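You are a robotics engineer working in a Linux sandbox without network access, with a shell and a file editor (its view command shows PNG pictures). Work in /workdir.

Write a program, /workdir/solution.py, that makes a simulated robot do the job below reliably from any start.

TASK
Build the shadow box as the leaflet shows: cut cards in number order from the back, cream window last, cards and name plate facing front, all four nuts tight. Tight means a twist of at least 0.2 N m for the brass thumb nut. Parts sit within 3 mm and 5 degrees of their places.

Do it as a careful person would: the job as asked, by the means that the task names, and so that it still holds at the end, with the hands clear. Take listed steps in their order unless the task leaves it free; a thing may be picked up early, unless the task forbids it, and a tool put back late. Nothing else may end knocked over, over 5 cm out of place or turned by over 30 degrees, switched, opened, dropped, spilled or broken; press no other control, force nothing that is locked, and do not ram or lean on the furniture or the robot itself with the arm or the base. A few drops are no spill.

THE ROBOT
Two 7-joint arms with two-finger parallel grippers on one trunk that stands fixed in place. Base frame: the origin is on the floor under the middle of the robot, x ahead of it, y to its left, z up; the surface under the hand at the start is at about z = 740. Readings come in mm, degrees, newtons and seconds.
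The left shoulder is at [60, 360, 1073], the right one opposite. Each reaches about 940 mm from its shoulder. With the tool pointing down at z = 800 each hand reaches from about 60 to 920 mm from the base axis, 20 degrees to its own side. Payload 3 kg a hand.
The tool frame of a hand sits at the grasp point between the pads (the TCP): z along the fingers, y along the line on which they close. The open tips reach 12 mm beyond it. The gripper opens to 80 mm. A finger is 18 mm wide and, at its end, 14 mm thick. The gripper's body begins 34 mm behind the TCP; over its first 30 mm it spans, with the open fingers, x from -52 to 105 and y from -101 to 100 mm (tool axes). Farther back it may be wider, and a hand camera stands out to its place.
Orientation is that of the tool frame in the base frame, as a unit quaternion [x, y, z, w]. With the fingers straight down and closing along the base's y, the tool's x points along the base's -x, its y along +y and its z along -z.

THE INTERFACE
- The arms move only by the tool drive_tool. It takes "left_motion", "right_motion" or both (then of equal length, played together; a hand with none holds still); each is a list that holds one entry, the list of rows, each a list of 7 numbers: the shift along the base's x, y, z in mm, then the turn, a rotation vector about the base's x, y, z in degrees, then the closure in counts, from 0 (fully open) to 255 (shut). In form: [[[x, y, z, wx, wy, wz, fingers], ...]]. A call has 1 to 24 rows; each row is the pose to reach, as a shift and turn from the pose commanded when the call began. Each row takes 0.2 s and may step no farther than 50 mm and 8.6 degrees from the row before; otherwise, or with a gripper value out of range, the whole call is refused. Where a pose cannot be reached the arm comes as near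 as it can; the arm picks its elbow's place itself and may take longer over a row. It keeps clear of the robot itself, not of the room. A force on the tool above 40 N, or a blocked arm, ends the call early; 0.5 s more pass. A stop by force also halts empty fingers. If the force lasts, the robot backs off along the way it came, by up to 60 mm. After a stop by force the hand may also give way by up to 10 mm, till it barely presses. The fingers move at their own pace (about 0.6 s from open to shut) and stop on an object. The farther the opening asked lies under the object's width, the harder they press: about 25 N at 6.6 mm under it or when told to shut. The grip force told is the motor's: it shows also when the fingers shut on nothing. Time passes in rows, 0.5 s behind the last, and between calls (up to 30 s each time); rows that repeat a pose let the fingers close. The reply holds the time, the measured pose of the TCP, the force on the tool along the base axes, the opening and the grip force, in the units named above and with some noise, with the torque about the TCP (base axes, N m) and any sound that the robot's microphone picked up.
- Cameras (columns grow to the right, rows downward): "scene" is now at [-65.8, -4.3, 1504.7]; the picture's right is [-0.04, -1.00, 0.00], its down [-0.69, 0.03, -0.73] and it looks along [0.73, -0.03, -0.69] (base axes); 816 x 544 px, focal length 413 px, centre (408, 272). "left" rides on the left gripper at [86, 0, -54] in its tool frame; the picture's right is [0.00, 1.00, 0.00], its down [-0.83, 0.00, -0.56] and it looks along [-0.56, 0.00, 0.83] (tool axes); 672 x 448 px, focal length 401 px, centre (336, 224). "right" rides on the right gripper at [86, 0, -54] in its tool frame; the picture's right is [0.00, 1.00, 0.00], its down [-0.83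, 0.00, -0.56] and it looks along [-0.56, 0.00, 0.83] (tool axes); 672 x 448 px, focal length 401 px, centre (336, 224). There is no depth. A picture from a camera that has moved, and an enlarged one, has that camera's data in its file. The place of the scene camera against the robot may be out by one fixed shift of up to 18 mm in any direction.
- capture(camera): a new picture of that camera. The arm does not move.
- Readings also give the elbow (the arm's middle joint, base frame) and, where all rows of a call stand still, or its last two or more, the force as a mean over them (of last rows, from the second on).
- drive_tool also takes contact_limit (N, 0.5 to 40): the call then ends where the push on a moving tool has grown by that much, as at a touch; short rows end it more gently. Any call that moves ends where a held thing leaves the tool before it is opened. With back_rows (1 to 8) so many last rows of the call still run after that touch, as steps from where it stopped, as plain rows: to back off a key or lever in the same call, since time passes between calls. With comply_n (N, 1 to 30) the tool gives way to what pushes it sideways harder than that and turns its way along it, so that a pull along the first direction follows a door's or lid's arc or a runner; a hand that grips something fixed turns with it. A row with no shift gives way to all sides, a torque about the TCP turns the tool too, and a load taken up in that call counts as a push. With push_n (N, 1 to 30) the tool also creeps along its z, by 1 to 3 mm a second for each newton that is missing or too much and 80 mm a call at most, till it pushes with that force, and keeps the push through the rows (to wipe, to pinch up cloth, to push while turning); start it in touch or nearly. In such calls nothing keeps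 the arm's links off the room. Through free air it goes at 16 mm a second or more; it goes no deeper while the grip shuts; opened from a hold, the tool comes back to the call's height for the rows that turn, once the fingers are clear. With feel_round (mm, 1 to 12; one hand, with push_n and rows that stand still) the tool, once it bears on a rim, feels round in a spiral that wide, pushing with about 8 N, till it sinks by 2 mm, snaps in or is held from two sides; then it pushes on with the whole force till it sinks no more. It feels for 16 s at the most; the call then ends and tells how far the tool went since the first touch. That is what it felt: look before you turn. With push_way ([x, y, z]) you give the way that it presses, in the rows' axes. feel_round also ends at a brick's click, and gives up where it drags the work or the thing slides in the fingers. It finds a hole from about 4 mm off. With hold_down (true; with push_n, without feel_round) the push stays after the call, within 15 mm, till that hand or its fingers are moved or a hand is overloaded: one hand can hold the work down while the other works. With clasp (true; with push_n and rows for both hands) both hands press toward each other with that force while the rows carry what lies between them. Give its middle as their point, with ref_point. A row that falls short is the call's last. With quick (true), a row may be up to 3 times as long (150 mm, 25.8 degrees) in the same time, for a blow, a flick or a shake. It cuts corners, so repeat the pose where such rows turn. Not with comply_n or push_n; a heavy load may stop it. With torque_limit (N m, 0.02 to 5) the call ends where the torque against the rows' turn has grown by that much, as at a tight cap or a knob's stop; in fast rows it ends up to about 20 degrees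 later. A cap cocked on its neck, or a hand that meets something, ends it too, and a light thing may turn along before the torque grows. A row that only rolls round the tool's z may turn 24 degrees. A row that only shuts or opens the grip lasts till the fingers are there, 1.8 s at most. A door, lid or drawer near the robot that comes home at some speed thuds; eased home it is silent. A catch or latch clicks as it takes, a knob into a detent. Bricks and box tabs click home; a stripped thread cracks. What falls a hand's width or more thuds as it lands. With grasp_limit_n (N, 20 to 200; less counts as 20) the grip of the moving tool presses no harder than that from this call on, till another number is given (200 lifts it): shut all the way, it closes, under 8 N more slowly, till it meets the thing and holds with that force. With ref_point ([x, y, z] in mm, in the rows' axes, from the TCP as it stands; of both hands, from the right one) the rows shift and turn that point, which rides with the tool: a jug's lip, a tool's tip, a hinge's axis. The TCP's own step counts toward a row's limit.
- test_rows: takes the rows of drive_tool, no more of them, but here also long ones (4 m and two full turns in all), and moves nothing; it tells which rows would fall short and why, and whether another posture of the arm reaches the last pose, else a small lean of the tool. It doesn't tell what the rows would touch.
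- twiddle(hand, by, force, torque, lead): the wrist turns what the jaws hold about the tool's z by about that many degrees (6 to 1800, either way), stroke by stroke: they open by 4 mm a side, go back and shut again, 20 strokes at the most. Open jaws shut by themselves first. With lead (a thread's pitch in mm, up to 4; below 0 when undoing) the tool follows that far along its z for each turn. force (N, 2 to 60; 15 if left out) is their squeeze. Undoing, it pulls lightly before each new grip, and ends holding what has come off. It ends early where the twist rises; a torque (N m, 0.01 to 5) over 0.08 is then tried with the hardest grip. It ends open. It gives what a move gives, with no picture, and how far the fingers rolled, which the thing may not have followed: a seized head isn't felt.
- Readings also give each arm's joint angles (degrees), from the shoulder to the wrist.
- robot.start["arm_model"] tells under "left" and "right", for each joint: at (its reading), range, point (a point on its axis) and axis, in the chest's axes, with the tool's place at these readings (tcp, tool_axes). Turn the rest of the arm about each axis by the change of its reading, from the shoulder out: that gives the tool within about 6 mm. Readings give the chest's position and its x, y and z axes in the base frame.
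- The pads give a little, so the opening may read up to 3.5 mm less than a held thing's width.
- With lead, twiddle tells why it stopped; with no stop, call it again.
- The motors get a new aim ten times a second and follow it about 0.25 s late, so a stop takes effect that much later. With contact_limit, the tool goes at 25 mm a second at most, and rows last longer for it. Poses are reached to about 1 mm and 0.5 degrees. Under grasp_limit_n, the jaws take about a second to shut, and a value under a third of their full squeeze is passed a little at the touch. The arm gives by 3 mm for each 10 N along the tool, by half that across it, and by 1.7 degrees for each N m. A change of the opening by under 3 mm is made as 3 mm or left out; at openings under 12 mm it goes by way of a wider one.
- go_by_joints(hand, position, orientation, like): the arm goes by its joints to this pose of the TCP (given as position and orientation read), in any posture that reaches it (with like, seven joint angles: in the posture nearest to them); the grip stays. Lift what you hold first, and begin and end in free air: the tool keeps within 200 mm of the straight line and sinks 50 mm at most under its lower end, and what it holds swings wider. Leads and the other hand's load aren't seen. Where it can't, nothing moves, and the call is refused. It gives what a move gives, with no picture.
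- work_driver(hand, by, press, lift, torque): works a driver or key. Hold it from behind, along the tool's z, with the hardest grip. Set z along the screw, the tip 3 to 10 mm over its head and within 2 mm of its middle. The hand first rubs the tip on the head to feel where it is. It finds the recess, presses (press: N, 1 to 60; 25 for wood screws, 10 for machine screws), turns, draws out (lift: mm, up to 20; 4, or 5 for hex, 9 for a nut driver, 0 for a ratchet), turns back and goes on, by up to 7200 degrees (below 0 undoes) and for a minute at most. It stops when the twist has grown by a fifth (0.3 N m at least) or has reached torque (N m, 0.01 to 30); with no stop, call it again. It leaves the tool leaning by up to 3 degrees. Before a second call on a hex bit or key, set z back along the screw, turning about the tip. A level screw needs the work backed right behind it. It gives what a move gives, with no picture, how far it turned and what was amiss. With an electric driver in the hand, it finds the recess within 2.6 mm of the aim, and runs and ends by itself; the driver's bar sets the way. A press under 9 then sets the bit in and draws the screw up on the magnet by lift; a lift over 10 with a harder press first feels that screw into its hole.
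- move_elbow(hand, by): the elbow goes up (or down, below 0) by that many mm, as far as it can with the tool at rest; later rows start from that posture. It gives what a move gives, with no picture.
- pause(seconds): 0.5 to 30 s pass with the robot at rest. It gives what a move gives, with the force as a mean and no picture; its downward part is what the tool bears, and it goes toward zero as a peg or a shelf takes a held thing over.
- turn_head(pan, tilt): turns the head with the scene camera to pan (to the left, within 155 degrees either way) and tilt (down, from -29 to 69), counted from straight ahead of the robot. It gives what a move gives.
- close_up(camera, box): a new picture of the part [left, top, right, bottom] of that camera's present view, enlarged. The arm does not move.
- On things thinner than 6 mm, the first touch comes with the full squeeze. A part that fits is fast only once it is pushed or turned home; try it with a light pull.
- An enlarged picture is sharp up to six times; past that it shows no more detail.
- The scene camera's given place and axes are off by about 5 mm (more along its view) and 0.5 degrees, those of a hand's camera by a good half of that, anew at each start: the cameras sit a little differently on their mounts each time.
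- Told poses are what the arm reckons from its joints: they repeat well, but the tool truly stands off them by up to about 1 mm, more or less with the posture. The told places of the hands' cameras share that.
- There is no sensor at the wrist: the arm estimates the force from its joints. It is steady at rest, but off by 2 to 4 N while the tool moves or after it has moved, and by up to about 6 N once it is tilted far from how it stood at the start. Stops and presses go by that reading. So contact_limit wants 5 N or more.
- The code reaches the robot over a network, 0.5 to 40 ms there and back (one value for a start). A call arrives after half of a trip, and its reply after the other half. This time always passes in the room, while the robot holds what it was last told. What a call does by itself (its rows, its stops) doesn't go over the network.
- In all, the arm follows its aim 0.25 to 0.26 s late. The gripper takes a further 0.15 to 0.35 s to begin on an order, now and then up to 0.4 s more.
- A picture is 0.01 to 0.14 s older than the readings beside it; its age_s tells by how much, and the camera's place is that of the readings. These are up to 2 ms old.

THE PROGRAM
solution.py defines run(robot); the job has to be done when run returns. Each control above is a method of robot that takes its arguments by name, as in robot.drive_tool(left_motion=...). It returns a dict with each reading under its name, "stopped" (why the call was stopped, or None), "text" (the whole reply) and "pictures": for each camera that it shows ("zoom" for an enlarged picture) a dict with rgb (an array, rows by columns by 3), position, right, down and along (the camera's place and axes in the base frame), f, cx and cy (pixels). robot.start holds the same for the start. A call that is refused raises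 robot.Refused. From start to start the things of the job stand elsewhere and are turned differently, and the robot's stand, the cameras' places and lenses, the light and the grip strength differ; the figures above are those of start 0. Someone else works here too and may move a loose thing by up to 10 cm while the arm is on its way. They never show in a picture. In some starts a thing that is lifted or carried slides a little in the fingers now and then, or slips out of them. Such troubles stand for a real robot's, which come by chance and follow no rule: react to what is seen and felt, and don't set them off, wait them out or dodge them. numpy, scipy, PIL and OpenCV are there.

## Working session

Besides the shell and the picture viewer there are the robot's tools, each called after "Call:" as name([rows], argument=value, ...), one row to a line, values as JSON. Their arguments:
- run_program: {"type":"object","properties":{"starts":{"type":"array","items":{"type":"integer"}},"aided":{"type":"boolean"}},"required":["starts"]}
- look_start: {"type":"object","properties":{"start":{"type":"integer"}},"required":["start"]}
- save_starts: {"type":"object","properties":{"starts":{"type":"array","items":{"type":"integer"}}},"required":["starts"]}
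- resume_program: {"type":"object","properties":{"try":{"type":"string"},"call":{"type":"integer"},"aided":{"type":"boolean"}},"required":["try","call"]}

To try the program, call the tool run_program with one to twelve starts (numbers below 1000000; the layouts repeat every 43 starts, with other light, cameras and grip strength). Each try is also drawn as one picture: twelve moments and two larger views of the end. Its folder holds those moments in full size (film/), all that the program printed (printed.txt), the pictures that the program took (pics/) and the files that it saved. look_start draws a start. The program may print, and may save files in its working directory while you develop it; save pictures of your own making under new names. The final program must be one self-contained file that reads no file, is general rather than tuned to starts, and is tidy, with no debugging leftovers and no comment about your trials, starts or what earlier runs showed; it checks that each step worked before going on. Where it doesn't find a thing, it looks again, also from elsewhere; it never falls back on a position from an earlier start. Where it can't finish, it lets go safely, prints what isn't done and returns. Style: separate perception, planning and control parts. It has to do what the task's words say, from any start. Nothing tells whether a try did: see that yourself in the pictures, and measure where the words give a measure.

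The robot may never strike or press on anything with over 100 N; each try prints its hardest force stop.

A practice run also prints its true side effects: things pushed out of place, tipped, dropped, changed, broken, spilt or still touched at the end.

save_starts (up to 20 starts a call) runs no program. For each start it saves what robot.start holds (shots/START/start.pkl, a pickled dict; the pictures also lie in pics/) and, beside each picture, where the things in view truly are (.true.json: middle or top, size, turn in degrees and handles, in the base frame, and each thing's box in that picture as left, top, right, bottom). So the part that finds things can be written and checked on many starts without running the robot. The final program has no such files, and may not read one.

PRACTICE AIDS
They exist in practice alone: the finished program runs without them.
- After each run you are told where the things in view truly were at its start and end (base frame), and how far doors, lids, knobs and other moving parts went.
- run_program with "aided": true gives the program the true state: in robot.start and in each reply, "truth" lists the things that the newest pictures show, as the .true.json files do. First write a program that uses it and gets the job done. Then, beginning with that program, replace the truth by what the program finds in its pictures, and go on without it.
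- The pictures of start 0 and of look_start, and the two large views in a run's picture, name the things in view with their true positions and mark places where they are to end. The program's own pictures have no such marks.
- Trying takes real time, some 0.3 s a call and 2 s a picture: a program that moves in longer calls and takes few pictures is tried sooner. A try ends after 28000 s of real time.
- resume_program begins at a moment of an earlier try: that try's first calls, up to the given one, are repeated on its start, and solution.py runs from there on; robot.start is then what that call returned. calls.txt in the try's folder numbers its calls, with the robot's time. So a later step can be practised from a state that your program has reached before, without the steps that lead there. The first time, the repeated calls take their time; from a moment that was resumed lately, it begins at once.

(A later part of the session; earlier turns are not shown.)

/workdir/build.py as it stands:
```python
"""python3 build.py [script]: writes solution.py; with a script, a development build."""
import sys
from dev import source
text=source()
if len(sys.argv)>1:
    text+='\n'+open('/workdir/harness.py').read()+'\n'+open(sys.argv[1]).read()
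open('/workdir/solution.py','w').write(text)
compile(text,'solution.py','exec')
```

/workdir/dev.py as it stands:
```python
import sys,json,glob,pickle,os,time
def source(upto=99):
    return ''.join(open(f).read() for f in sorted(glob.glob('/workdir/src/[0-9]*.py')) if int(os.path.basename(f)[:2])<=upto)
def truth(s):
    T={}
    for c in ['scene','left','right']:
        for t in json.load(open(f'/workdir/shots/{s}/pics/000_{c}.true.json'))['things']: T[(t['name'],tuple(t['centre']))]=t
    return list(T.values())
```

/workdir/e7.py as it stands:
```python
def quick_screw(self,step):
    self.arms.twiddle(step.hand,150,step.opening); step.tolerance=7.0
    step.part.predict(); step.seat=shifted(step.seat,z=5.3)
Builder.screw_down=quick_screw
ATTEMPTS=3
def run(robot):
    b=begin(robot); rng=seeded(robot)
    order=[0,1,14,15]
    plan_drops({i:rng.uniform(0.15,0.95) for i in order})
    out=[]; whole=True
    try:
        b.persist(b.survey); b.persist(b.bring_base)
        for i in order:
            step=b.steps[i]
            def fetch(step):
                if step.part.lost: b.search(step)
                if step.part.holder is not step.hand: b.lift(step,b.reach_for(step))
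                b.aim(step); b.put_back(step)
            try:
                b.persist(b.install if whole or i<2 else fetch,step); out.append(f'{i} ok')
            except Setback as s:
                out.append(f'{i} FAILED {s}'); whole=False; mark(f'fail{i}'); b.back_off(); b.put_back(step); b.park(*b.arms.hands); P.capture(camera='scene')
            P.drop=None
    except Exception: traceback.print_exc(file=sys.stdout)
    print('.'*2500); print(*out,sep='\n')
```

```bash
cd /workdir && cat src/60_planning.py src/70_control.py
```

```text
# ======================================================================================
# Planning: grasps, reach and the way of the base
# ======================================================================================

DOWN = twist(pitch=180)
WRIST_BACK, WRIST_OFFSET, ARM_LENGTH = 207.0, 88.0, 710.0
CLEAR_Z = TABLE_Z + ROD_TOP + 22.0
HAND_CLEAR_Z = CLEAR_Z + 25.0
LOOK_HEIGHT = 45.0
FINGER_THICKNESS = 14.0
THREAD_PITCH = 1.0
THREAD_LENGTH = 6.0

# Twists on a nut, in N m.
SEATED_TWIST, AIMED_TWIST = 0.13, 0.26
TWIST_PER_SQUEEZE, TWIST_PER_STROKE = 0.0082, 0.008


def tool(x=0.0, y=0.0, z=0.0, yaw=0.0, lean=0.0):
    """Fingers down; at yaw 0 the camera faces the robot, and `lean` tips the wrist that way."""
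    return twist(x, y, z, yaw=yaw) @ twist(pitch=-lean) @ DOWN


def stretch(hand, pose):
    """The distance from shoulder to wrist that a pose needs."""
    way = apply(pose, (0, 0, -WRIST_BACK)) - hand.shoulder
    along = way @ pose[:3, 2]
    return math.hypot(along, norm(way - along * pose[:3, 2]) - WRIST_OFFSET)


def reachable(hand, *poses):
    return all(stretch(hand, pose) <= ARM_LENGTH for pose in poses)


def clearance(pose, opening, points):
    """How far the nearest of the points is from the gripper in this pose."""
    local = apply(inv(pose), points)
    return min(np.maximum(low - local, local - high).max(axis=1).min()
               for _, (low, high) in gripper_shape(opening).blocks)


@dataclass
class Step:
    """How one part gets from where it is kept to its seat on the base."""

    part: Thing
    seat: np.ndarray
    grasps: list        # (hand, the hand's pose on the part), the best first
    opening: float      # of the fingers round the part
    width: float        # of the part between the pads
    entry: float        # height over the seat at which the part engages
    leads: list         # the points of the part that engage
    play: tuple         # how far the part may be off in the fingers
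    retreat: tuple = (-40.0, 0.0)
    variants: tuple = (np.eye(4),)      # changes of the grasps, to try on a part that lies loose
    standoff = 0.0      # how far in front of its seat the part comes down
    low_elbow = False
    stiff = False       # may be pressed and wiggled into its seat
    threaded = False
    seating_force = 10.0
    slack = 2.0         # how far short of its way's end a part may stop
    tolerance = 1.6     # height over the seat that still counts as home
    look_back = 0.0     # how far in front of the part the hand's camera looks at it

    def __post_init__(self):
        self.hand = self.grasps[0][0]

    def gate(self, pose):
        """Where the part passes on its way out of storage: above everything, nearer the robot."""
        holder, seat, _ = self.part.store
        strayed = gap(pose, holder.pose @ seat)[0] > 50
        return raised(upright(pose) @ twist(*(0, 0) if strayed else self.retreat), CLEAR_Z)

    def stance(self, pose):
        """How the fingers take the part: with its tilt if it lies loose, and otherwise upright."""
        return pose if self.part.holder is TABLE else upright(pose)

    def pick_poses(self, pose, grasp):
        level = self.stance(pose)
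        return [level @ grasp, level @ twist(-self.look_back, 0, LOOK_HEIGHT) @ grasp,
                self.gate(pose) @ grasp]

    def place_poses(self, base, grasp):
        seat = base @ self.seat
        return [seat @ grasp, raised(shifted(seat, z=self.entry + 10), CLEAR_Z) @ grasp]

    def room(self, bench, pose):
        """The gripper's clearance on its way down to a pose; 2 mm count as plenty."""
        points = bench.outline(*bench.others(self.part))
        points = points[points[:, 2] > self.part.pose[2, 3] + 1]
        return min(2, *[clearance(shifted(pose, z=z), self.opening, points) for z in (0, 50, 100)])

    def choose_grasp(self, bench):
        """The best grasp that reaches both the part and its seat, or None."""
        grasps = self.grasps
        if self.part.holder is TABLE:
            grasps = [(hand, change @ grasp) for change in self.variants for hand, grasp in grasps]
            rooms = np.array([self.room(bench, self.centred(grasp)) for _, grasp in grasps])
            grasps = [grasps[i] for i in np.argsort(-rooms, kind="stable") if rooms[i] > -3]
        for hand, grasp in grasps:
            if reachable(hand, *self.pick_poses(self.part.pose, grasp),
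                         *self.place_poses(bench.base.pose, grasp)):
                return hand, grasp
        return None

    def deliverable(self, bench):
        """Whether the part is in the fingers and its seat within their reach."""
        return self.part.holder is self.hand and reachable(
            self.hand, *self.place_poses(bench.base.pose, inv(self.part.relative)))

    def target(self, bench):
        """The pose that the part is to end in."""
        return bench.base.pose @ self.seat

    def holds(self, opening):
        return self.width - 4 < opening < self.width + 2

    def neighbours(self, bench):
        """The parts that the fingers have to get past."""
        return []

    def centred(self, grasp):
        """The grasp on the part as it leans, but with the hand turned for its stance."""
        pose = self.stance(self.part.pose) @ grasp
        pose[:3, 3] = (self.part.pose @ grasp)[:3, 3]
        return pose

    def approach(self, bench, grasp):
        """The pose in which the open fingers come down on the part."""
        return self.centred(grasp)

    def nudge(self, bench, grasp, room):
        return None

    def in_place(self):
        """Whether the part stands straight, with the points that engage where they belong."""
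        miss = apply(self.part.relative, self.leads) - apply(self.seat, self.leads)
        return (norm(miss[:, :2], axis=1).max() < 2.5 and miss[:, 2].max() < self.tolerance
                and gap(self.part.relative, self.seat)[1] < 4)

    def way_in(self, target):
        """The part's poses from just over its seat's mouth until it is engaged, and then home."""
        return [shifted(target, z=self.entry + 3), shifted(target, z=self.entry - 5), target]


class RodStep(Step):
    """A part that slides down the rods."""

    stiff = True


class NameStep(Step):
    """The hand leans back from the box, which the wrist allows only with the elbow low."""

    stiff = True
    standoff = 30.0
    low_elbow = True
    tolerance = 2.4


class NutStep(Step):
    threaded = True
    seating_force = 5.0
    slack = 3.5
    tolerance = 0.9

    def choose_grasp(self, bench):
        """A nut is round, so it counts as turned the way that leaves the gripper most room."""
        nut, (_, grasp) = self.part, self.grasps[0]
        poses = [twist(*nut.pose[:3, 3], yaw=yaw) for yaw in sorted(range(-75, 91, 15), key=abs)]
        best = max(poses, key=lambda pose: self.room(bench, pose @ grasp))
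        nut.put(nut.holder, inv(nut.holder.pose) @ best, nut.play)
        return super().choose_grasp(bench)

    def way_in(self, target):
        heights = self.entry + 3, self.entry + 1, THREAD_LENGTH - 2
        return [shifted(target, z=height) for height in heights]


class CardStep(Step):
    tolerance = 2.0
    look_back = 28.0

    def target(self, bench):
        """Midway between the sides, which have some play on their rods."""
        pose = super().target(bench)
        grooves = [apply(inv(pose) @ side.pose, (0, -9, SIDE_HEIGHT)) for side in bench.sides]
        return pose @ twist(y=np.mean(grooves, axis=0)[1])

    def neighbours(self, bench):
        return [card for card in bench.cards if card is not self.part
                and card.holder is self.part.holder and gap(card.pose, self.part.pose)[0] < 30]

    def tops_beside(self, bench, pose):
        """Where other cards' tops cross the fingers' closing line, measured from this card."""
        points = apply(inv(pose), bench.outline(self.part, *self.neighbours(bench)))
        points = points[len(self.part.shape.points):]
        return points[(np.abs(points[:, 0]) < 12) & (points[:, 2] < 12), 1]

    def approach(self, bench, grasp):
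        """Midway between this card's tab and the tops in line with it."""
        pose = self.centred(grasp)
        tops = self.tops_beside(bench, pose)
        play, outside = (self.opening - self.width) / 2, self.opening / 2 + FINGER_THICKNESS
        low = max([-play, *tops[tops < 0] + outside])
        high = min([play, *tops[tops > 0] - outside])
        return pose @ twist(y=(low + high) / 2)

    def nudge(self, bench, grasp, room):
        """A fingertip's stroke that tips the nearest card away, if it leaves less than `room`."""
        pose = self.centred(grasp)
        nearest = min(self.tops_beside(bench, pose), key=abs, default=np.inf)
        if abs(nearest) - self.width / 2 - FINGER_THICKNESS >= room:
            return None
        away = math.copysign(1, nearest)
        start = pose @ twist(y=nearest - away * (self.opening + FINGER_THICKNESS) / 2, z=-9)
        return start, twist(y=9 * away)

    def way_in(self, target):
        """One corner goes in first and is set deep into its groove, which frees the other."""
        corner = twist(y=CARD_EDGE)
        stages = [(-4, -2, 2.5), (3, -2, 2.5), (3, 1, 2.5), (11, 1, 2.5), (15, 0, 0),
                  (self.entry, 0, 0)]
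        return [target @ corner @ twist(0, shift, self.entry - depth, roll=-tilt) @ inv(corner)
                for depth, shift, tilt in stages]


def plan_steps(bench, left, right):
    """The leaflet's steps, in its order."""
    steps = []
    shifts = [twist(x, 0, z) for z in (0, 6) for x in sorted(range(-45, 46, 15), key=abs)]
    turns = [twist(yaw=yaw) for yaw in sorted(range(-60, 151, 30), key=abs)]
    for side, seat, hands in zip(bench.sides, BOX_SIDES, ((left, right), (right, left))):
        grasps = [(hand, tool(0, SIDE_MIDDLE, SIDE_HEIGHT - 8, heading(seat), lean))
                  for lean in (0, 6) for hand in hands]
        steps.append(RodStep(side, seat, grasps, 44, 24, ROD_TOP - BASE_TOP,
                             [(62, 0, 0), (-62, 0, 0)], (3, 0.5, 3, 0.4, 2, 0.4),
                             (-50 * seat[0, 0], 0), shifts))
    for card, seat, (_, tab, _) in zip(bench.cards, BOX_CARDS, CARDS):
        grasps = [(left, tool(0, tab or 0, CARD_SHOULDER + 14, -90))]
        steps.append(CardStep(card, seat, grasps, 12.5, CARD_THICKNESS, SIDE_HEIGHT,
                              [(0, CARD_EDGE, 0), (0, -CARD_EDGE, 0)], (0.6, 4, 4, 2.5, 0.5, 0.5),
                              (0, 40)))
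    grasps = [(right, tool(-7.5, 0, NAME_HEIGHT + 3, 0, 24))]
    steps.append(NameStep(bench.name_plate, BOX_NAME, grasps, 80, 70, BASE_TOP - BOX_NAME[2, 3],
                          [(0, 35, 0), (0, -35, 0)], (1, 0.5, 1, 0.5, 0.8, 0.8)))
    grasps = [(right, tool(0, 0, KNOB_TOP - 4, 0, lean)) for lean in (0, 6, 12, 18)]
    steps.append(RodStep(bench.top_plate, BOX_PLATE, grasps, 40, 22, ROD_TOP - BOX_PLATE[2, 3],
                         [(x, y, 0) for x, y in RODS], (1.5, 0.5, 1.5, 0.4, 1.5, 1),
                         variants=turns))
    for nut, seat in zip(bench.nuts, BOX_NUTS):
        grasps = [(right, tool(0, 0, NUT_HEIGHT + 2.5, 90))]
        steps.append(NutStep(nut, seat, grasps, 38, 25, ROD_TOP - seat[2, 3], [(0, 0, 0)],
                             (0.5, 2, 1.5, 2, 0.3, 0.01), (0, 0)))
    return steps


def cinch_strokes(squeeze):
    """How many cinching strokes lift a nut from what a grip of that force gives to tight."""
    return max(2, math.ceil((AIMED_TWIST - TWIST_PER_SQUEEZE * squeeze) / TWIST_PER_STROKE))


def towing_distance(rack, steps):
    """How far the rack has to come forward for every card in it to be within reach."""
    for distance in range(0, 150, 5):
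        shift = rack.pose @ twist(-distance) @ inv(rack.pose)
        if all(reachable(hand, *step.pick_poses(shift @ step.part.pose, grasp))
               for step in steps if step.part.holder is rack and step.part.name in CARD_NAMES
               for hand, grasp in step.grasps):
            break
    return distance


# The open fingers in the rack's empty pocket, to pull it, and before its front, to push it.
RACK_PULL = tool(-18.5, -117.3, 28.7, 90, 25)
RACK_PUSH = tool(-149.0, -22.0, 27.0, 0, 24)
RACK_PLAY = 6.0


def gap_mouth(bench):
    """The middle between the front corners of the rack and of the tray, which face each other."""
    corners = np.array([apply(bench.rack.pose, (-133, -137, 0)),
                        apply(bench.tray.pose, (-180, 109, 0))])
    return corners[:, 0].min(), corners[:, 1].mean()


def work_place(bench, steps):
    """Where the base is built up: facing the robot, in the gap, as far out as the hands reach."""
    front, middle = gap_mouth(bench)
    towing = towing_distance(bench.rack, steps)
    x = min(front - (towing + 85 if towing else 45), 560)
    while x > 440 and not all(
            any(reachable(hand, *step.place_poses(twist(x + 8, middle, TABLE_Z), grasp))
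                for hand, grasp in step.grasps) for step in steps):
        x -= 10
    return twist(x, middle, TABLE_Z)


def base_route(bench, goal):
    """Poses that take the base out of the gap, turn it where there is room, and end at `goal`."""
    pose, stops = bench.base.pose, []
    yaw = heading(pose)
    if abs(yaw) > 25:
        front, middle = gap_mouth(bench)
        turning_place = twist(min(front - 100, goal[0, 3]), middle, TABLE_Z)
        if gap(upright(pose), turning_place)[0] > 25:
            yaw = 90 * round(yaw / 90)
            stops.append(turning_place @ twist(yaw=yaw))
        stops += [turning_place @ twist(yaw=yaw * share) for share in (0.5, 0)]
    route = []
    for stop in stops + [goal]:
        distance, angle = gap(pose, stop)
        route += between(pose, stop, count=max(1, math.ceil(distance / 14), math.ceil(angle / 4)))
        pose = stop
    return route


def rod_grasps(left, right, route, loaded):
    """The two hands' poses on the base that carry it farthest, and how many poses that is."""
    best = {}, 0
    height = ROD_TOP + 2 if loaded else ROD_TOP - 10
    for rods in itertools.permutations(np.array(RODS), 2):
        yaw = math.degrees(math.atan2(*(rods[0] - rods[1])[::-1]))
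        grasps = {left: tool(*rods[0], height, yaw - 180, 15),
                  right: tool(*rods[1], height, yaw, 15)}
        count = len(list(itertools.takewhile(
            lambda pose: (pose @ grasps[left] - pose @ grasps[right])[1, 3] > 110
            and all(reachable(hand, pose @ grasp) for hand, grasp in grasps.items()), route)))
        if count > best[1]:
            best = grasps, count
    return best


# ======================================================================================
# Control: moving the arms and the fingers
# ======================================================================================

ROW_LIMIT = 24
FAST, SLOW = 42.0, 15.0
ROLL_STEP = 23.0
LOW_ELBOW, HIGH_ELBOW = 40.0, 280.0
REST_POSTURE = [-10.0, -31.0, -14.0, 160.0, -9.0, 51.0, -17.0]
FULL_OPENING = 80.0
SHUT = 255


class Setback(Exception):
    """Something went wrong that a new attempt may mend."""


class Hand(Body):
    """An arm's newest readings, and the pose (`aim`) and closure it was last told."""

    def __init__(self, name, start):
        super().__init__(Shape(), np.eye(4))
        self.name = name
        self.outward = 1.0 if name == "left" else -1.0
        self.shoulder = start["chest position"] + np.dot(start["arm_model"][name]["point"][0],
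                                                         start["chest axes"])
        self.roll_range = start["arm_model"][name]["range"][-1]
        self.closure = 0
        self.read(start)
        self.aim = self.pose

    def read(self, reply):
        if f"{self.name}_position" not in reply:
            return
        self.pose = twist(*reply[f"{self.name}_position"])
        self.pose[:3, :3] = Rotation.from_quat(reply[f"{self.name}_orientation"]).as_matrix()
        self.opening = reply[f"{self.name}_gripper_width"]
        self.squeeze = reply[f"{self.name}_gripper_force"]
        self.force = np.array(reply[f"{self.name}_ft_force"])
        self.elbow = np.array(reply[f"{self.name}_elbow"])
        self.joints = np.array(reply[f"{self.name}_joint angles"])
        self.roll = self.joints[-1]

    def blocks(self):
        """Boxes round the gripper and the forearm."""
        shape = gripper_shape(self.opening)
        way = apply(self.pose, (0, 0, -WRIST_BACK)) - self.elbow
        forearm = twist(*self.elbow)
        forearm[:3, :3] = Rotation.align_vectors([way], [(1, 0, 0)])[0].as_matrix()
        shape.include(Shape().solid((0, norm(way)), (-75, 75), (-75, 75)), inv(self.pose) @ forearm)
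        return [(self.pose @ frame, bounds) for frame, bounds in shape.blocks]


class Arms:
    def __init__(self, robot):
        self.robot = robot
        self.hands = self.left, self.right = [Hand(name, robot.start) for name in ("left", "right")]

    def call(self, control, **arguments):
        try:
            reply = getattr(self.robot, control)(**arguments)
        except self.robot.Refused as refusal:
            raise Setback(f"{control} was refused: {refusal}") from refusal
        for hand in self.hands:
            hand.read(reply)
        return reply

    def follow(self, paths, lag=5.0, **options):
        """Drives hands along equally long lists of poses; gives why it stopped, or None.

        A hand may end `lag` mm off its aim.
        """
        for first in range(0, max(map(len, paths.values())), ROW_LIMIT):
            motions = {}
            for hand, path in paths.items():
                rows = [[*map(float, pose[:3, 3] - hand.aim[:3, 3]),
                         *map(float, untwist(pose @ inv(hand.aim))[3:]), hand.closure]
                        for pose in path[first:first + ROW_LIMIT]]
                motions[f"{hand.name}_motion"] = [rows]
            stopped = self.call("drive_tool", **motions, **options)["stopped"]
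            for hand, path in paths.items():
                hand.aim = path[:first + ROW_LIMIT][-1]
                distance, angle = gap(hand.aim, hand.pose)
                if distance > lag or angle > lag / 2:
                    stopped = stopped or f"the {hand.name} hand fell short"
            if stopped:
                for hand in paths:
                    hand.aim = hand.pose
                return stopped
        return None

    def move(self, hand, *poses, step=FAST):
        """A move through free air, by way of the given poses."""
        path, start = [], hand.aim
        for pose in poses:
            if max(gap(start, pose)) > 0.01:
                path += between(start, pose, step) + [pose]
            start = pose
        stopped = self.follow({hand: path or [start]})
        if stopped:
            raise Setback(stopped)

    def move_both(self, poses, step=FAST, **options):
        count = max(len(between(hand.aim, pose, step)) for hand, pose in poses.items())
        stopped = self.follow({hand: between(hand.aim, pose, count=count) + [pose]
                               for hand, pose in poses.items()}, **options)
        if stopped:
            raise Setback(stopped)

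    def travel(self, hand, height, *poses):
        """Up to `height`, across to above the first pose, and on through the poses."""
        self.move(hand, raised(hand.aim, height), raised(poses[0], height), *poses)
        hand.aim = between(hand.aim, hand.pose, count=2)[0]

    def feel(self, hand, poses, force):
        """A slow move down that ends at a lasting touch; gives the height that is left."""
        path = [pose for a, b in zip([hand.aim] + poses, poses) for pose in between(a, b, 5.0)]
        free, height = hand.force[2], np.inf
        while path and self.follow({hand: path}, contact_limit=force):
            if hand.force[2] - free > 0.6 * force or hand.pose[2, 3] > height - 1:
                break
            height = hand.pose[2, 3]
            path = [pose for pose in path if pose[2, 3] < height - 0.5]
        return hand.pose[2, 3] - poses[-1][2, 3]

    def feel_round(self, hand):
        """Presses down lightly in a small spiral, so that a part that has caught slips on."""
        still = [[[0, 0, 0, 0, 0, 0, hand.closure]] * 2]
        self.call("drive_tool", **{f"{hand.name}_motion": still}, push_n=10, push_way=[0, 0, -1],
                  feel_round=2)
        hand.aim = hand.pose

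    def set_elbow(self, hand, height):
        """Swings the elbow toward that height over the wrist."""
        rise = apply(hand.pose, (0, 0, -WRIST_BACK))[2] + height - hand.elbow[2]
        if abs(rise) > 20:
            self.call("move_elbow", hand=hand.name, by=float(rise))
            hand.aim = hand.pose

    def unwind(self, hand):
        """Brings a parked arm whose joints have drifted back to its posture of rest."""
        if np.abs(hand.joints - REST_POSTURE).max() < 35:
            return
        try:
            self.call("go_by_joints", hand=hand.name, position=hand.aim[:3, 3].tolist(),
                      orientation=Rotation.from_matrix(hand.aim[:3, :3]).as_quat().tolist(),
                      like=REST_POSTURE)
        except Setback:
            self.set_elbow(hand, HIGH_ELBOW)
        hand.aim = hand.pose

    def roll(self, hand, angle, closures=None):
        """Turns the hand clockwise about its own axis, with the closures in turn, row by row."""
        count = max(1, math.ceil(abs(angle) / ROLL_STEP))
        closures = itertools.cycle(closures or [hand.closure])
        rows = [[0, 0, 0, *map(float, hand.aim[:3, 2] * angle * (i + 1) / count), next(closures)]
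                for i in range(count)]
        stopped = self.call("drive_tool", **{f"{hand.name}_motion": [rows]})["stopped"]
        hand.aim = hand.pose if stopped else hand.aim @ twist(yaw=angle)

    def cinch(self, hand, opening):
        """A long stroke in which the turning fingers keep shutting on a nut.

        At each touch they press harder than in a steady grip, and so turn it a little further.
        """
        self.roll(hand, hand.roll_range[0] + 25 - hand.roll)
        self.set_opening(hand, opening)
        self.roll(hand, 12 * ROLL_STEP, [SHUT, hand.closure])
        self.grip({hand: opening})

    def twiddle(self, hand, angle, opening):
        """Runs a nut down and leaves the fingers open; gives the turn made and why it stopped."""
        reply = self.call("twiddle", hand=hand.name, by=min(angle, 1800), lead=THREAD_PITCH,
                          torque=SEATED_TWIST)
        hand.aim = hand.pose
        self.set_opening(hand, opening)
        return abs(reply["fingers rolled"]), reply["stopped"]

    def set_opening(self, hand, opening):
        """The fingers go to this opening during the next move."""
        hand.closure = int(round(SHUT * (1 - opening / FULL_OPENING)))

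    def grip(self, openings):
        """Opens or shuts the fingers, and waits until they are at rest."""
        for hand, opening in openings.items():
            self.set_opening(hand, opening)
        before = None
        for _ in range(4):
            self.follow({hand: [hand.aim] for hand in openings})
            now = np.array([hand.opening for hand in openings])
            if before is not None and np.abs(now - before).max() < 0.5:
                return
            before = now
```

```bash
cd /workdir && cat src/80_job.py; cat harness.py; cat full.py
```

```text
# ======================================================================================
# The job
# ======================================================================================

HEAD_AIMS = [(-8, 43), (-20, 40), (5, 46)]
ATTEMPTS = 6


class Builder:
    def __init__(self, robot):
        self.arms = Arms(robot)
        self.head_aims = itertools.cycle(HEAD_AIMS)
        self.start_afresh()
        self.to_do = [step.part.name for step in self.steps] + ["clearing up and the last check"]

    def start_afresh(self):
        self.cameras = Cameras(self.arms)
        self.bench = Bench()
        self.steps = plan_steps(self.bench, *self.arms.hands)
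        self.rack_place = self.work_place = None
        self.towed = False

    # ---- The whole job -------------------------------------------------------------

    def build(self):
        self.persist(self.survey)
        self.persist(self.bring_base)
        for step in self.steps:
            self.persist(self.install, step)
            self.to_do.pop(0)
        self.persist(self.return_rack)
        self.persist(self.inspect)

    def persist(self, action, *arguments):
        for attempt in range(1, ATTEMPTS + 1):
            try:
                return action(*arguments)
            except Setback as setback:
                if attempt == ATTEMPTS:
                    raise
                print(f"Trying again: {setback}.")
                self.back_off()

    def back_off(self):
        """Lifts the hands straight up; fingers that hold nothing open first."""
        arms = self.arms
        self.bench.predict()
        for hand in arms.hands:
            step = next((step for step in self.steps if step.part.holder is hand), None)
            if step and step.holds(hand.opening):
                height = hand.aim[2, 3] + CLEAR_Z - step.part.pose[2, 3]
            else:
                if step:
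                    step.part.lose(step.part.pose)
                height = HAND_CLEAR_Z
                if hand.closure == SHUT:
                    arms.grip({hand: min(hand.opening + 10, FULL_OPENING)})
            arms.follow({hand: between(hand.aim, raised(hand.aim, height), SLOW)})

    def park(self, *hands):
        for hand in hands:
            home = tool(380, 500 * hand.outward, 1000)
            if gap(hand.aim, home)[0] > 5:
                self.arms.travel(hand, HAND_CLEAR_Z, home)
                self.arms.unwind(hand)

    def make_way_for(self, hand):
        self.park(*[other for other in self.arms.hands if other is not hand])

    # ---- Looking -------------------------------------------------------------------

    def look_round(self, hand, spot, yaws):
        """Pictures of a spot on the table from above, from several sides."""
        views = []
        for yaw in yaws:
            centre = twist(min(spot[0], 660), spot[1], 1000, yaw=-yaw * hand.outward)
            self.arms.move(hand, centre @ tool(-60))
            views.append(self.cameras.capture(hand))
        self.park(hand)
        return views

    def survey(self):
        """Finds the kit and lines the three cameras up with the arms."""
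        self.start_afresh()
        arms, bench, cameras = self.arms, self.bench, self.cameras
        arms.grip({hand: FULL_OPENING for hand in arms.hands})
        self.park(*arms.hands)
        head_views = bench.discover(cameras, cameras.overview(*next(self.head_aims)))
        if head_views is None:
            raise Setback("the kit is not all in the head camera's view")
        hand_views, pads = [], []
        for hand, spot in ((arms.left, apply(bench.rack.pose, (-60, -90, 0))),
                           (arms.right, apply(bench.tray.pose, (-100, 60, 0)))):
            hand_views += self.look_round(hand, spot, (-70, 0, 80, 160))
            pads += cameras.sight_pads(hand, hand_views[-4:])
        if bench.calibrate(head_views, hand_views, pads) < SEEN:
            raise Setback("the cameras do not agree on where the kit is")
        views = head_views + hand_views
        for part, share in zip(bench.parts, bench.measure(bench.parts, views)):
            if share < WELL_SEEN:
                share = bench.search_loose(part, views, part.pose[:3, 3], share)
            if share < SEEN:
                raise Setback(f"the {part.name} is not to be seen")
        self.rack_place, self.work_place = bench.rack.pose, work_place(bench, self.steps)

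    def find(self, fixture, views=()):
        """Brings a fixture's pose up to date, and searches for it if it has been moved."""
        bench = self.bench

        def seen_near(reach, turn):
            points = bench.outline(fixture, *bench.load(fixture))
            view = self.cameras.zoom(points, 0.5 * reach + 5)
            return bench.track(fixture, [view], reach, turn) >= SEEN

        if views and bench.track(fixture, views) >= SEEN or seen_near(9, 3):
            return
        self.park(*[hand for hand in self.arms.hands if not bench.load(hand)])
        if not (seen_near(9, 3) or seen_near(120, 40)):
            raise Setback(f"the {fixture.name} is not to be seen")
        raise Setback(f"the {fixture.name} had to be searched for")

    def sight(self, step, hand, things, margin=12.0):
        """Measures a part and the things round it, from the hand and from the head."""
        bench = self.bench
        bench.predict()
        views = [self.cameras.zoom(bench.outline(step.part), margin), self.cameras.capture(hand)]
        self.find(next(thing for thing in things if thing in bench.fixtures), views)
        return bench.measure([step.part] + things, views)[0] >= SEEN

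    def references(self):
        return [self.bench.base] + [side for side in self.bench.sides
                                    if side.holder is self.bench.base]

    def search(self, step):
        """Looks for a lost part where it was last, where it was kept and at its seat."""
        bench, part = self.bench, step.part
        self.park(*self.arms.hands)
        last, (holder, seat, _) = part.pose, part.store
        tried = []
        for pose in (last, holder.pose @ seat, step.target(bench)):
            spot = np.r_[pose[:2, 3], TABLE_Z + 50]
            if all(norm(spot - other) > 80 for other in tried):
                tried.append(spot)
                views = [self.cameras.zoom([spot], 80)]
                views += self.look_round(step.hand, spot, (-50, 20, 90))
                part.lost = bench.search(part, views, spot, step.seat, step.entry) < WELL_SEEN
                if not part.lost:
                    return
        part.lose(last)
        raise Setback(f"the {part.name} is nowhere that the fingers could take it from")

    # ---- Moving the base and the rack ----------------------------------------------

    def bring_base(self):
        """Drags the base by two of its rods to where both hands reach all of it."""
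        arms, bench = self.arms, self.bench
        for _ in range(6):
            self.find(bench.base)
            distance, angle = gap(bench.base.pose, self.work_place)
            if distance < 10 and angle < 3:
                return
            route = [bench.base.pose] + base_route(bench, self.work_place)
            grasps, count = rod_grasps(*arms.hands, route, bool(bench.load(bench.base)))
            if count < 2:
                raise Setback("the base's rods are out of reach")
            self.drag_base(grasps, route[:count])
        raise Setback("the base does not get to the work place")

    def base_astray(self):
        """Whether the base has been moved off the work place while its rods can still be held."""
        base = self.bench.base
        distance, angle = gap(base.pose, self.work_place)
        return (distance > 35 or angle > 12) and self.bench.top_plate.holder is not base

    def drag_base(self, grasps, route):
        arms, base = self.arms, self.bench.base
        for hand in grasps:
            arms.set_opening(hand, 40)
        arms.move_both({hand: shifted(base.pose @ grasp, z=70) for hand, grasp in grasps.items()})
        self.find(base, [self.cameras.capture(hand) for hand in grasps])
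        if gap(base.pose, route[0])[0] > 4:
            return
        arms.move_both({hand: base.pose @ grasp for hand, grasp in grasps.items()}, SLOW)
        arms.grip({hand: 0 for hand in grasps})
        if all(2 < hand.opening < 8 for hand in grasps):
            arms.follow({hand: [pose @ grasp for pose in route] for hand, grasp in grasps.items()})
            self.bench.place(base, arms.left.pose @ inv(grasps[arms.left]))
        arms.grip({hand: 40 for hand in grasps})
        arms.move_both({hand: shifted(hand.aim, z=100) for hand in grasps})

    def shove_rack(self, hands, grasp, goal, slack):
        """Sets the open fingers against the rack and slides it to `goal`."""
        arms, bench, rack = self.arms, self.bench, self.bench.rack
        start, end = rack.pose, goal @ twist(slack) @ grasp
        hands = [hand for hand in hands if reachable(hand, shifted(start @ grasp, z=140), end)]
        if not hands:
            raise Setback("the rack is out of reach")
        hand = hands[0]
        self.make_way_for(hand)
        arms.set_opening(hand, FULL_OPENING)
        arms.travel(hand, HAND_CLEAR_Z, shifted(start @ grasp, z=140))
        self.find(rack, [self.cameras.capture(hand)])
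        if gap(rack.pose, start)[0] > 4:
            raise Setback("the rack has moved")
        arms.move(hand, shifted(rack.pose @ grasp, z=25), step=SLOW)
        if arms.feel(hand, [rack.pose @ grasp], 10) > 3:
            raise Setback("the fingers met something at the rack")
        arms.follow({hand: between(hand.aim, end, 3.0)}, lag=9.0)
        bench.place(rack, on_table(hand.pose @ inv(grasp) @ twist(-slack)))
        arms.move(hand, rack.pose @ twist(0.5 * slack) @ grasp)
        arms.move(hand, shifted(hand.aim, z=140), step=SLOW)
        self.park(hand)
        self.find(rack)

    def tow_rack(self):
        """Pulls the rack forward by its empty pocket, until all its cards are within reach."""
        arms, rack = self.arms, self.bench.rack
        distance = towing_distance(rack, self.steps)
        if distance:
            goal = twist(*apply(rack.pose, (-distance - 18, 0, 0)), yaw=2)
            self.shove_rack((arms.right, arms.left), RACK_PULL, goal, -RACK_PLAY)

    def return_rack(self):
        rack = self.bench.rack
        self.find(rack)
        if self.towed and gap(rack.pose, self.rack_place)[0] > 15:
            self.shove_rack(self.arms.hands, RACK_PUSH, self.rack_place, RACK_PLAY)
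            if gap(rack.pose, self.rack_place)[0] > 25:
                raise Setback("the rack is not back in its place")

    # ---- One part ------------------------------------------------------------------

    def install(self, step):
        """Takes a part into its seat, from wherever earlier attempts have left it."""
        part = step.part
        if self.base_astray() and not step.deliverable(self.bench):
            self.put_back(step)
            self.park(*self.arms.hands)
            self.bring_base()
        if part.lost:
            self.search(step)
        on_base = part.holder is self.bench.base
        if on_base and step.threaded:
            self.reach_for(step)
        elif on_base and step.in_place():
            return
        else:
            if part.holder is not step.hand:
                self.lift(step, self.reach_for(step))
            self.aim(step)
            self.insert(step)
        if step.threaded:
            self.screw_down(step)
        self.let_go(step)
        if step.low_elbow:
            self.arms.move(step.hand, raised(step.hand.aim, HAND_CLEAR_Z), step=SLOW)
            self.arms.set_elbow(step.hand, HIGH_ELBOW)

    def reach_for(self, step):
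        """Brings the open fingers round a part, by feel all the way if it lies loose.

        Gives the grasp.
        """
        arms, bench, part = self.arms, self.bench, step.part
        if step.choose_grasp(bench) is None and part in bench.cards:
            self.towed = True
            self.tow_rack()
        choice = step.choose_grasp(bench)
        if choice is None:
            raise Setback(f"the fingers cannot get at the {part.name}")
        step.hand, grasp = hand, _ = choice
        self.make_way_for(hand)
        arms.set_opening(hand, step.opening)
        _, look, gate = step.pick_poses(part.pose, grasp)
        above = shifted(gate, z=HAND_CLEAR_Z - gate[2, 3])
        fixture, loose = part.holder, part.holder is TABLE
        if loose:
            fixture = min(bench.fixtures, key=lambda near: gap(near.pose, part.pose)[0])
            arms.travel(hand, HAND_CLEAR_Z, above)
            if arms.feel(hand, [look], 8) > 2:
                raise Setback(f"the hand met something over the {part.name}")
        else:
            arms.travel(hand, HAND_CLEAR_Z, above, look)
        if not self.sight(step, hand, [fixture] + step.neighbours(bench)):
            part.lost = True
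            raise Setback(f"the {part.name} is not in its place")
        if self.make_room(step, grasp, 2.5):
            raise Setback(f"another card leaned against the {part.name}")
        approach = step.approach(bench, grasp)
        if not loose:
            arms.move(hand, shifted(approach, z=22), step=SLOW)
        if arms.feel(hand, [approach], 8) > 2:
            self.make_room(step, grasp, 8.0)
            raise Setback(f"the fingers met something at the {part.name}")
        return grasp

    def make_room(self, step, grasp, room):
        """Tips a card that leans into the fingers' way aside; tells whether there was one."""
        arms, hand = self.arms, step.hand
        stroke = step.nudge(self.bench, grasp, room)
        if stroke:
            start, shift = stroke
            arms.move(hand, raised(hand.aim, start[2, 3] + 10), shifted(start, z=10), step=SLOW)
            arms.feel(hand, [start], 5)
            arms.follow({hand: between(hand.aim, hand.aim @ shift, 3.0)}, push_n=5)
            hand.aim = hand.pose
        return bool(stroke)

    def lift(self, step, grasp):
        arms, part, hand = self.arms, step.part, step.hand
        level, _, gate = step.pick_poses(part.pose, grasp)
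        arms.set_opening(hand, 0)
        arms.move(hand, step.centred(grasp))
        arms.grip({hand: 0})
        if not step.holds(hand.opening):
            arms.grip({hand: step.opening})
            raise Setback(f"the fingers missed the {part.name}")
        if part.holder is self.bench.base:
            gate = shifted(level, z=step.entry + 24)
        part.put(hand, inv(grasp), step.play)
        arms.move(hand, level, shifted(level, z=3), shifted(level, z=24), step=8)
        arms.move(hand, gate)

    def aim(self, step):
        """Holds the part over its seat, and measures both in the same pictures."""
        arms, bench, part, hand = self.arms, self.bench, step.part, step.hand
        hover = shifted(step.target(bench), z=step.entry + 10)
        way_in = raised(hover @ twist(-step.standoff), CLEAR_Z)
< truncated lines 329-336 >
...the fingers")
        bench.predict()
        leads = apply(step.target(bench), step.leads)
        points = np.vstack([bench.outline(part), leads + (0, 0, step.entry - 15)])
        views = [self.cameras.zoom(points), self.cameras.capture(hand)]
        self.find(bench.base, views)
        if bench.measure([part] + self.references(), views)[0] < SEEN:
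            raise Setback(f"the {part.name} is not to be seen in the fingers")

    def insert(self, step):
        """Lowers the part into its seat; a nut, onto the start of its thread."""
        arms, part, hand = self.arms, step.part, step.hand
        target = step.target(self.bench)
        path = step.way_in(target)
        arms.move(hand, path[0] @ inv(part.relative), step=SLOW)
        part.predict()
        miss = (apply(path[0], step.leads) - apply(part.pose, step.leads)).mean(axis=0)
        path = [shifted(pose, *np.round(miss[:2])) @ inv(part.relative) for pose in path]
        left = arms.feel(hand, path[:-1], 7)
        if left < 2 or step.stiff:
            left = arms.feel(hand, path[-1:], step.seating_force)
        for _ in range(3):
            if left < 1.5 or not step.stiff:
                break
            arms.feel_round(hand)
            left = arms.feel(hand, [shifted(hand.aim, z=path[-1][2, 3] - hand.aim[2, 3])], 10)
        if hand.pose[2, 3] - path[-1][2, 3] > step.slack:
            raise Setback(f"the {part.name} does not go in")

    def screw_down(self, step):
        """Runs the nut between the fingers down its rod until it bites, and tightens it."""
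        arms, part, hand, base = self.arms, step.part, step.hand, self.bench.base
        arms.grip({hand: 0})
        if not step.holds(hand.opening):
            raise Setback(f"the fingers missed the {part.name}")
        part.predict()
        part.put(base, inv(base.pose) @ part.pose, JUST_PLACED)
        strokes, roll, start = cinch_strokes(hand.squeeze), hand.roll, hand.pose
        lowest = (step.target(self.bench) @ step.grasps[0][1])[2, 3]
        turn = 360 * (part.relative[2, 3] - step.seat[2, 3]) / THREAD_PITCH
        seated = False
        for _ in range(8):
            rolled, stopped = arms.twiddle(hand, max(turn, 0) + 400, step.opening)
            turn -= rolled
            level = lowest + max(turn, 0) / 360 * THREAD_PITCH
            arms.move(hand, shifted(hand.aim, z=level - hand.aim[2, 3]))
            seated = stopped and turn < 360
            if seated or turn < -1000:
                break
        for _ in range(strokes if seated else 0):
            arms.cinch(hand, step.opening)
        arms.roll(hand, roll - hand.roll)
        self.bench.place(base, shifted(base.pose, *(hand.pose - start)[:2, 3]))
        if not seated:
            raise Setback(f"the {part.name} does not get tight")

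    def let_go(self, step):
        """Opens the fingers, rises and checks that the part sits in its place."""
        arms, bench, part, hand = self.arms, self.bench, step.part, step.hand
        arms.grip({hand: step.opening})
        part.put(bench.base, step.seat, JUST_PLACED)
        arms.move(hand, shifted(hand.aim, z=LOOK_HEIGHT), step=SLOW)
        others = [thing for thing in self.references() if thing is not part]
        if not self.sight(step, hand, others, margin=4):
            part.lost = True
            raise Setback(f"the {part.name} is not in its seat")
        if not step.in_place():
            raise Setback(f"the {part.name} is not home")
        part.put(bench.base, part.relative, SEATED)

    def put_back(self, step):
        """Sets a part down where it was kept, if it is in the fingers."""
        arms, part, hand = self.arms, step.part, step.hand
        if part.holder is not hand:
            return
        holder, seat, _ = part.store
        place = upright(holder.pose @ seat)
        poses = [pose @ inv(part.relative)
                 for pose in (step.gate(place), shifted(place, z=24), place)]
        arms.travel(hand, 0, *poses[:2])
        arms.feel(hand, poses[2:], 6)
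        arms.grip({hand: step.opening})
        part.put(*part.store)
        arms.move(hand, shifted(hand.aim, z=LOOK_HEIGHT), step=SLOW)

    # ---- The end -------------------------------------------------------------------

    def inspect(self):
        """Takes the hands away and checks the parts that show in the finished box."""
        bench = self.bench
        self.park(*self.arms.hands)
        self.find(bench.base)
        outer = bench.sides + [bench.name_plate, bench.top_plate] + bench.nuts
        view = self.cameras.zoom(bench.outline(bench.base, *outer))
        bench.measure([bench.base] + outer, [view])
        for step in self.steps:
            if step.part in outer and not step.in_place():
                raise Setback(f"the {step.part.name} is not in its place")

    def give_up(self):
        """Sets what is held down where it was kept, and takes the hands away."""
        self.back_off()
        for step in self.steps:
            self.put_back(step)
        self.park(*self.arms.hands)


def run(robot):
    builder = Builder(robot)
    try:
        builder.build()
        print("The shadow box is built.")
    except Setback as setback:
        print(f"Stopped: {setback}. Not done: {', '.join(builder.to_do)}.")
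        try:
            builder.give_up()
        except Setback as trouble:
            print(f"The hands could not be taken away: {trouble}.")
# ---- development harness ----
import pickle, time, os, sys, json, traceback
np.set_printoptions(suppress=True, linewidth=200, precision=2)
def support(views, body, scene=(), tolerance=0.5):
    """The share of a body's visible samples on edges of the pictures, as it stands."""
    outlines = [Outline(view, body, scene).search(2 * tolerance) for view in views]
    return matched_share(outlines)


class Proxy:
    def __init__(s, robot, count=0):
        s.r=robot; s.start=robot.start; s.Refused=robot.Refused; s.count=count; s.last=robot.start; s.verbose=False
    drop=None
    def dropping(s,k):
        """practice only: lets go of the held thing after s.drop[1] mm of carrying"""
        hand,left,width=s.drop; key=hand+'_motion'
        if key not in k or k[key][0][0][6]!=255: return None
        rows=[list(x) for x in k[key][0]]; at=np.zeros(3)
        for i,row in enumerate(rows):
            left-=norm(row[:3]-at); at=np.array(row[:3])
            if left<=0: break
        else: s.drop=hand,left,width; return None
        s.drop=None; rows=rows[:i+3]
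        for row in rows[max(0,i-1):]: row[6]=max(0,int(255*(1-(width+9)/80)))
        s.r.drive_tool(**{key:[rows]}); r=s.r.drive_tool(**{key:[[[0,0,0,0,0,0,255]]]}); s.count+=1
        r=dict(r); r['stopped']='the held thing left the tool (practice)'; return r
    def __getattr__(s, name):
        def call(**k):
            r=s.dropping(k) if name=='drive_tool' and s.drop else None
            if r is None: r=getattr(s.r,name)(**k)
            s.count+=1
            if 'left_position' in r: s.last=r
            for h in ('left','right'):
                q=r.get(h+'_joint angles')
                if q and name in('drive_tool','move_elbow') and (h+'_motion' in k or k.get('hand')==h) and (name=='move_elbow' or q[6]>110 or q[6]<-200 or q[5]<12 or abs(q[4])>150): log('POSTURE',name,h,q,r[h+'_elbow'],r[h+'_position'])
            if r.get('stopped'): log('STOPPED',name,r['stopped'][:110],r.get('left_position'),r.get('right_position'))
            extra=[l for l in r['text'].split('\n') if not any(w in l for w in ('_position','orientation','_ft_','moment','gripper','chest','head pan','mean force','joint','elbow','time:'))]
            if name not in('capture','close_up') and (extra and (s.verbose or any(w in r['text'].lower() for w in ('sound','thud','reach','click','crack')) or name!='drive_tool')): log(name,extra)
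            return r
        return call
P=None; VIEWS=[0]
def log(*a): print(f"[{P.count} t={P.last['time']:.0f}]" if P else '',*a,flush=True)
def draw(view,bodies,scene=(),k=1.0):
    im=cv2.resize(view.image.astype(np.uint8)[:,:,::-1].copy(),None,fx=k,fy=k,interpolation=cv2.INTER_CUBIC)
    for b in bodies:
        o=Outline(view,b,list(bodies)+list(scene)).search(1.0)
        for p,m in zip(o.pixels,o.matched()):
            cv2.circle(im,tuple((((p+.5)*k-.5)*16).astype(int)),14,(0,255,0) if m else (0,0,255),-1,cv2.LINE_AA,4)
    return im
def wrap_all():
    os.makedirs('v',exist_ok=True); os.makedirs('o',exist_ok=True)
    _v=Cameras._view
    def view(self,picture,camera):
        v=_v(self,picture,camera); v.tag=f'{P.count:04d}_{camera}'
        pickle.dump(dict(picture={k:(x if k!='rgb' else cv2.imencode('.png',x)[1]) for k,x in picture.items()},camera=camera,blocks=v.blocks,state=state(B)),open(f'v/{v.tag}.pkl','wb'))
        return v
    Cameras._view=view
    _t=Bench.track
    def track(self,fixture,views,*a):
        before=fixture.pose; t=time.time(); r=_t(self,fixture,views,*a)
        log('track',fixture.name,a,[v.tag for v in views],round(r,2),untwist(fixture.pose)[[0,1,5]],'moved',untwist(inv(before)@fixture.pose)[[0,1,5]],f'{time.time()-t:.1f}s')
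        if r<0.7:
            b,o=self.assembly(fixture)
            for v in views: cv2.imwrite(f'o/{v.tag}_t.jpg',draw(v,[b],o))
        return r
    Bench.track=track
    _m=Bench.measure
    def measure(self,things,views,*a,**k):
        self.predict(); before=[t.pose for t in things]; r=_m(self,things,views,*a,**k)
        log('measure',[v.tag for v in views],'sway',*[untwist(v.sway.pose)[:3] for v in views[:2]])
        for t,b,x in zip(things,before,r): print('      ',t.name,round(x,2),untwist(inv(b)@t.pose))
        for v in views: cv2.imwrite(f'o/{v.tag}_m.jpg',draw(v,things,self.things))
        return r
    Bench.measure=measure
    _c=Bench.calibrate
    def calibrate(self,a,b,c):
        t=time.time(); r=_c(self,a,b,c); print('      pads',[round(support([v],x),2) for v,x in c],'sways',*[untwist(v.sway.pose)[:3] for v in b]); log('calibrate',r,f'{time.time()-t:.1f}s')
        for c,m in B.cameras.mounts.items(): print('      ',c,untwist(m.pose))
        for f in self.fixtures: print('      ',f.name,untwist(f.pose))
        print('      ',[c.name.split()[0] for c in sorted(self.cards,key=lambda c:c.seat[0,3])])
        return r
    Bench.calibrate=calibrate
    def logged(cls,name,show):
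        f=getattr(cls,name)
        def g(self,*a,**k):
            r=f(self,*a,**k); log(name,show(self,r,*a,**k)); return r
        setattr(cls,name,g)
    logged(Arms,'feel',lambda s,r,h,p,f:f'limit {f} left {r:.1f} force {h.force} at {h.pose[:3,3]}')
    logged(Bench,'_adopt',lambda s,r,n,v,body,h,play,best:f'{n.name} {getattr(h,"name","table")} {untwist(body.pose)} support {support(v,body,s.others(n)):.2f} best {best:.2f} -> {r:.2f}')
    logged(Arms,'feel_round',lambda s,r,h:f'force {h.force} at {h.pose[:3,3]}')
    logged(Arms,'twiddle',lambda s,r,h,*a:f'{a} {r} force {h.force} at {h.pose[:3,3]} roll {h.roll}')
    logged(Arms,'cinch',lambda s,r,h,*a:f'at {h.pose[:3,3]} roll {h.roll}')
    _g=Arms.grip
    def grip(self,o):
        _g(self,o)
        if min(o.values())==0: log('grip',[(h.opening,P.last[h.name+'_gripper_force']) for h in o])
    Arms.grip=grip
    _p=Builder.persist
    def persist(self,action,*a):
        name=action.__name__+''.join(f'{self.steps.index(x)}' for x in a); log('=====',name,*[x.part.name for x in a])
        _p(self,action,*a); mark(name)
    Builder.persist=persist
    _b=Builder.back_off
    def back_off(self):
        log('SETBACK',sys.exc_info()[1]); 
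        if B.cameras.wide is not None: B.cameras._capture('scene')
        _b(self)
    Builder.back_off=back_off
Step.__eq__=object.__eq__
def state(b):
    return dict(stores={t.name:t.store[1] for t in b.bench.things},lost={t.name:t.lost for t in b.bench.things},shand=[s.hand.name for s in b.steps],
        things={t.name:(getattr(t.holder,'name','table'),t.seat,t.play,t.relative) for t in b.bench.things},mounts={c:m.pose for c,m in b.cameras.mounts.items()},
        hands={h.name:(h.aim,h.closure,h.pose,h.opening) for h in b.arms.hands},count=P.count,on_hand={h.name:p for h,p in b.cameras.on_hand.items()},
        wide=None if b.cameras.wide is None else (b.cameras.wide.told,b.cameras.wide.focal,b.cameras.wide.centre),
        extra={k:v for k,v in vars(b).items() if k not in('arms','cameras','bench','steps') and isinstance(v,(int,float,bool,np.ndarray,type(None)))})
def restore(b,s):
    names={t.name:t for t in b.bench.things}; names.update({h.name:h for h in b.arms.hands}); names['table']=TABLE
    for h in b.arms.hands: h.aim,h.closure,h.pose,h.opening=s['hands'][h.name]
    for t in b.bench.things: h,seat,play,*rel=s['things'][t.name]; t.put(names[h],seat,play); t.relative=(rel+[seat])[0]; t.predict()
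    for c,m in b.cameras.mounts.items(): m.pose=s['mounts'][c]
    b.cameras.on_hand.update({names[h]:p for h,p in s.get('on_hand',{}).items()})
    if s['wide']:
        w=View(dict(rgb=np.zeros((544,816,3)),f=1,cx=0,cy=0,right=[1,0,0],down=[0,1,0],along=[0,0,1],position=[0,0,0]),b.cameras.mounts['scene'],None,[])
        w.told,w.focal,w.centre=s['wide']; b.cameras.wide=w
    vars(b).update(s['extra'])
    for f in b.bench.fixtures: f.play=ON_TABLE
    if 'stores' in s:
        for t in b.bench.things: t.store=t.store[0],s['stores'][t.name],t.store[2]; t.lost=s['lost'][t.name]
        for st,h in zip(b.steps,s['shand']): st.hand=names[h]
def mark(name):
    pickle.dump(state(B),open(f'mark_{name}.pkl','wb')); log('MARK',name)
def begin(robot,resume=None):
    global P,B
    P=Proxy(robot); B=Builder(P); wrap_all()
    if resume:
        s=pickle.load(open('/workdir/runs/'+resume,'rb')); P.count=s['count']; restore(B,s)
    return B
def truth(*words):
    r=P.capture(camera='scene')
    for t in r.get('truth',[]):
        if any(w in t['name'] for w in words): print('   truth',t['name'],t['centre'],t['yaw'],t['tilt'],t.get('foot_top_z'))

def plan_drops(shares):
    """shares: {step number: share of the carry after which the part is let go}"""
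    _l=Builder.lift
    def lift(self,step,grasp):
        i=self.steps.index(step)
        if i in shares:
            level,_,gate=step.pick_poses(step.part.pose,grasp); end=step.place_poses(self.bench.base.pose,grasp)[1]
            total=gap(level,gate)[0]+gap(gate,end)[0]; d=max(30,shares.pop(i)*total)
            P.drop=step.hand.name,d,step.width; log('will drop',step.part.name,'after',round(d),'of',round(total))
        return _l(self,step,grasp)
    Builder.lift=lift
def seeded(robot): return np.random.default_rng(int(abs(robot.start['right_position'][0]*1000+robot.start['pictures']['scene']['f']*7777))%100000)
QUICK=False
def run(robot):
    b=begin(robot)
    try: b.build(); log('BUILT')
    except Setback as s:
        log('GAVE UP',s); P.capture(camera='scene')
        try: b.give_up()
        except Exception: traceback.print_exc(file=sys.stdout)
    except Exception: traceback.print_exc(file=sys.stdout)
```

```bash
cd /workdir && sed -i "s/print('.'\*2500); //" e7.py && tail -3 e7.py && python3 build.py e7.py && python3 lint.py | head -1; awk 'length>100{print FILENAME": "FNR}' src/*.py; ls runs | tail -15
```

```text
            P.drop=None
    except Exception: traceback.print_exc(file=sys.stdout)
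    print(*out,sep='\n')
undefined: set()
045_start20
045_start25
045_start27
045_start36
045_start5
045_start9
046_start100
046_start117
047_start74
048_start130
048_start137
048_start144
048_start151
048_start158
048_start165
```

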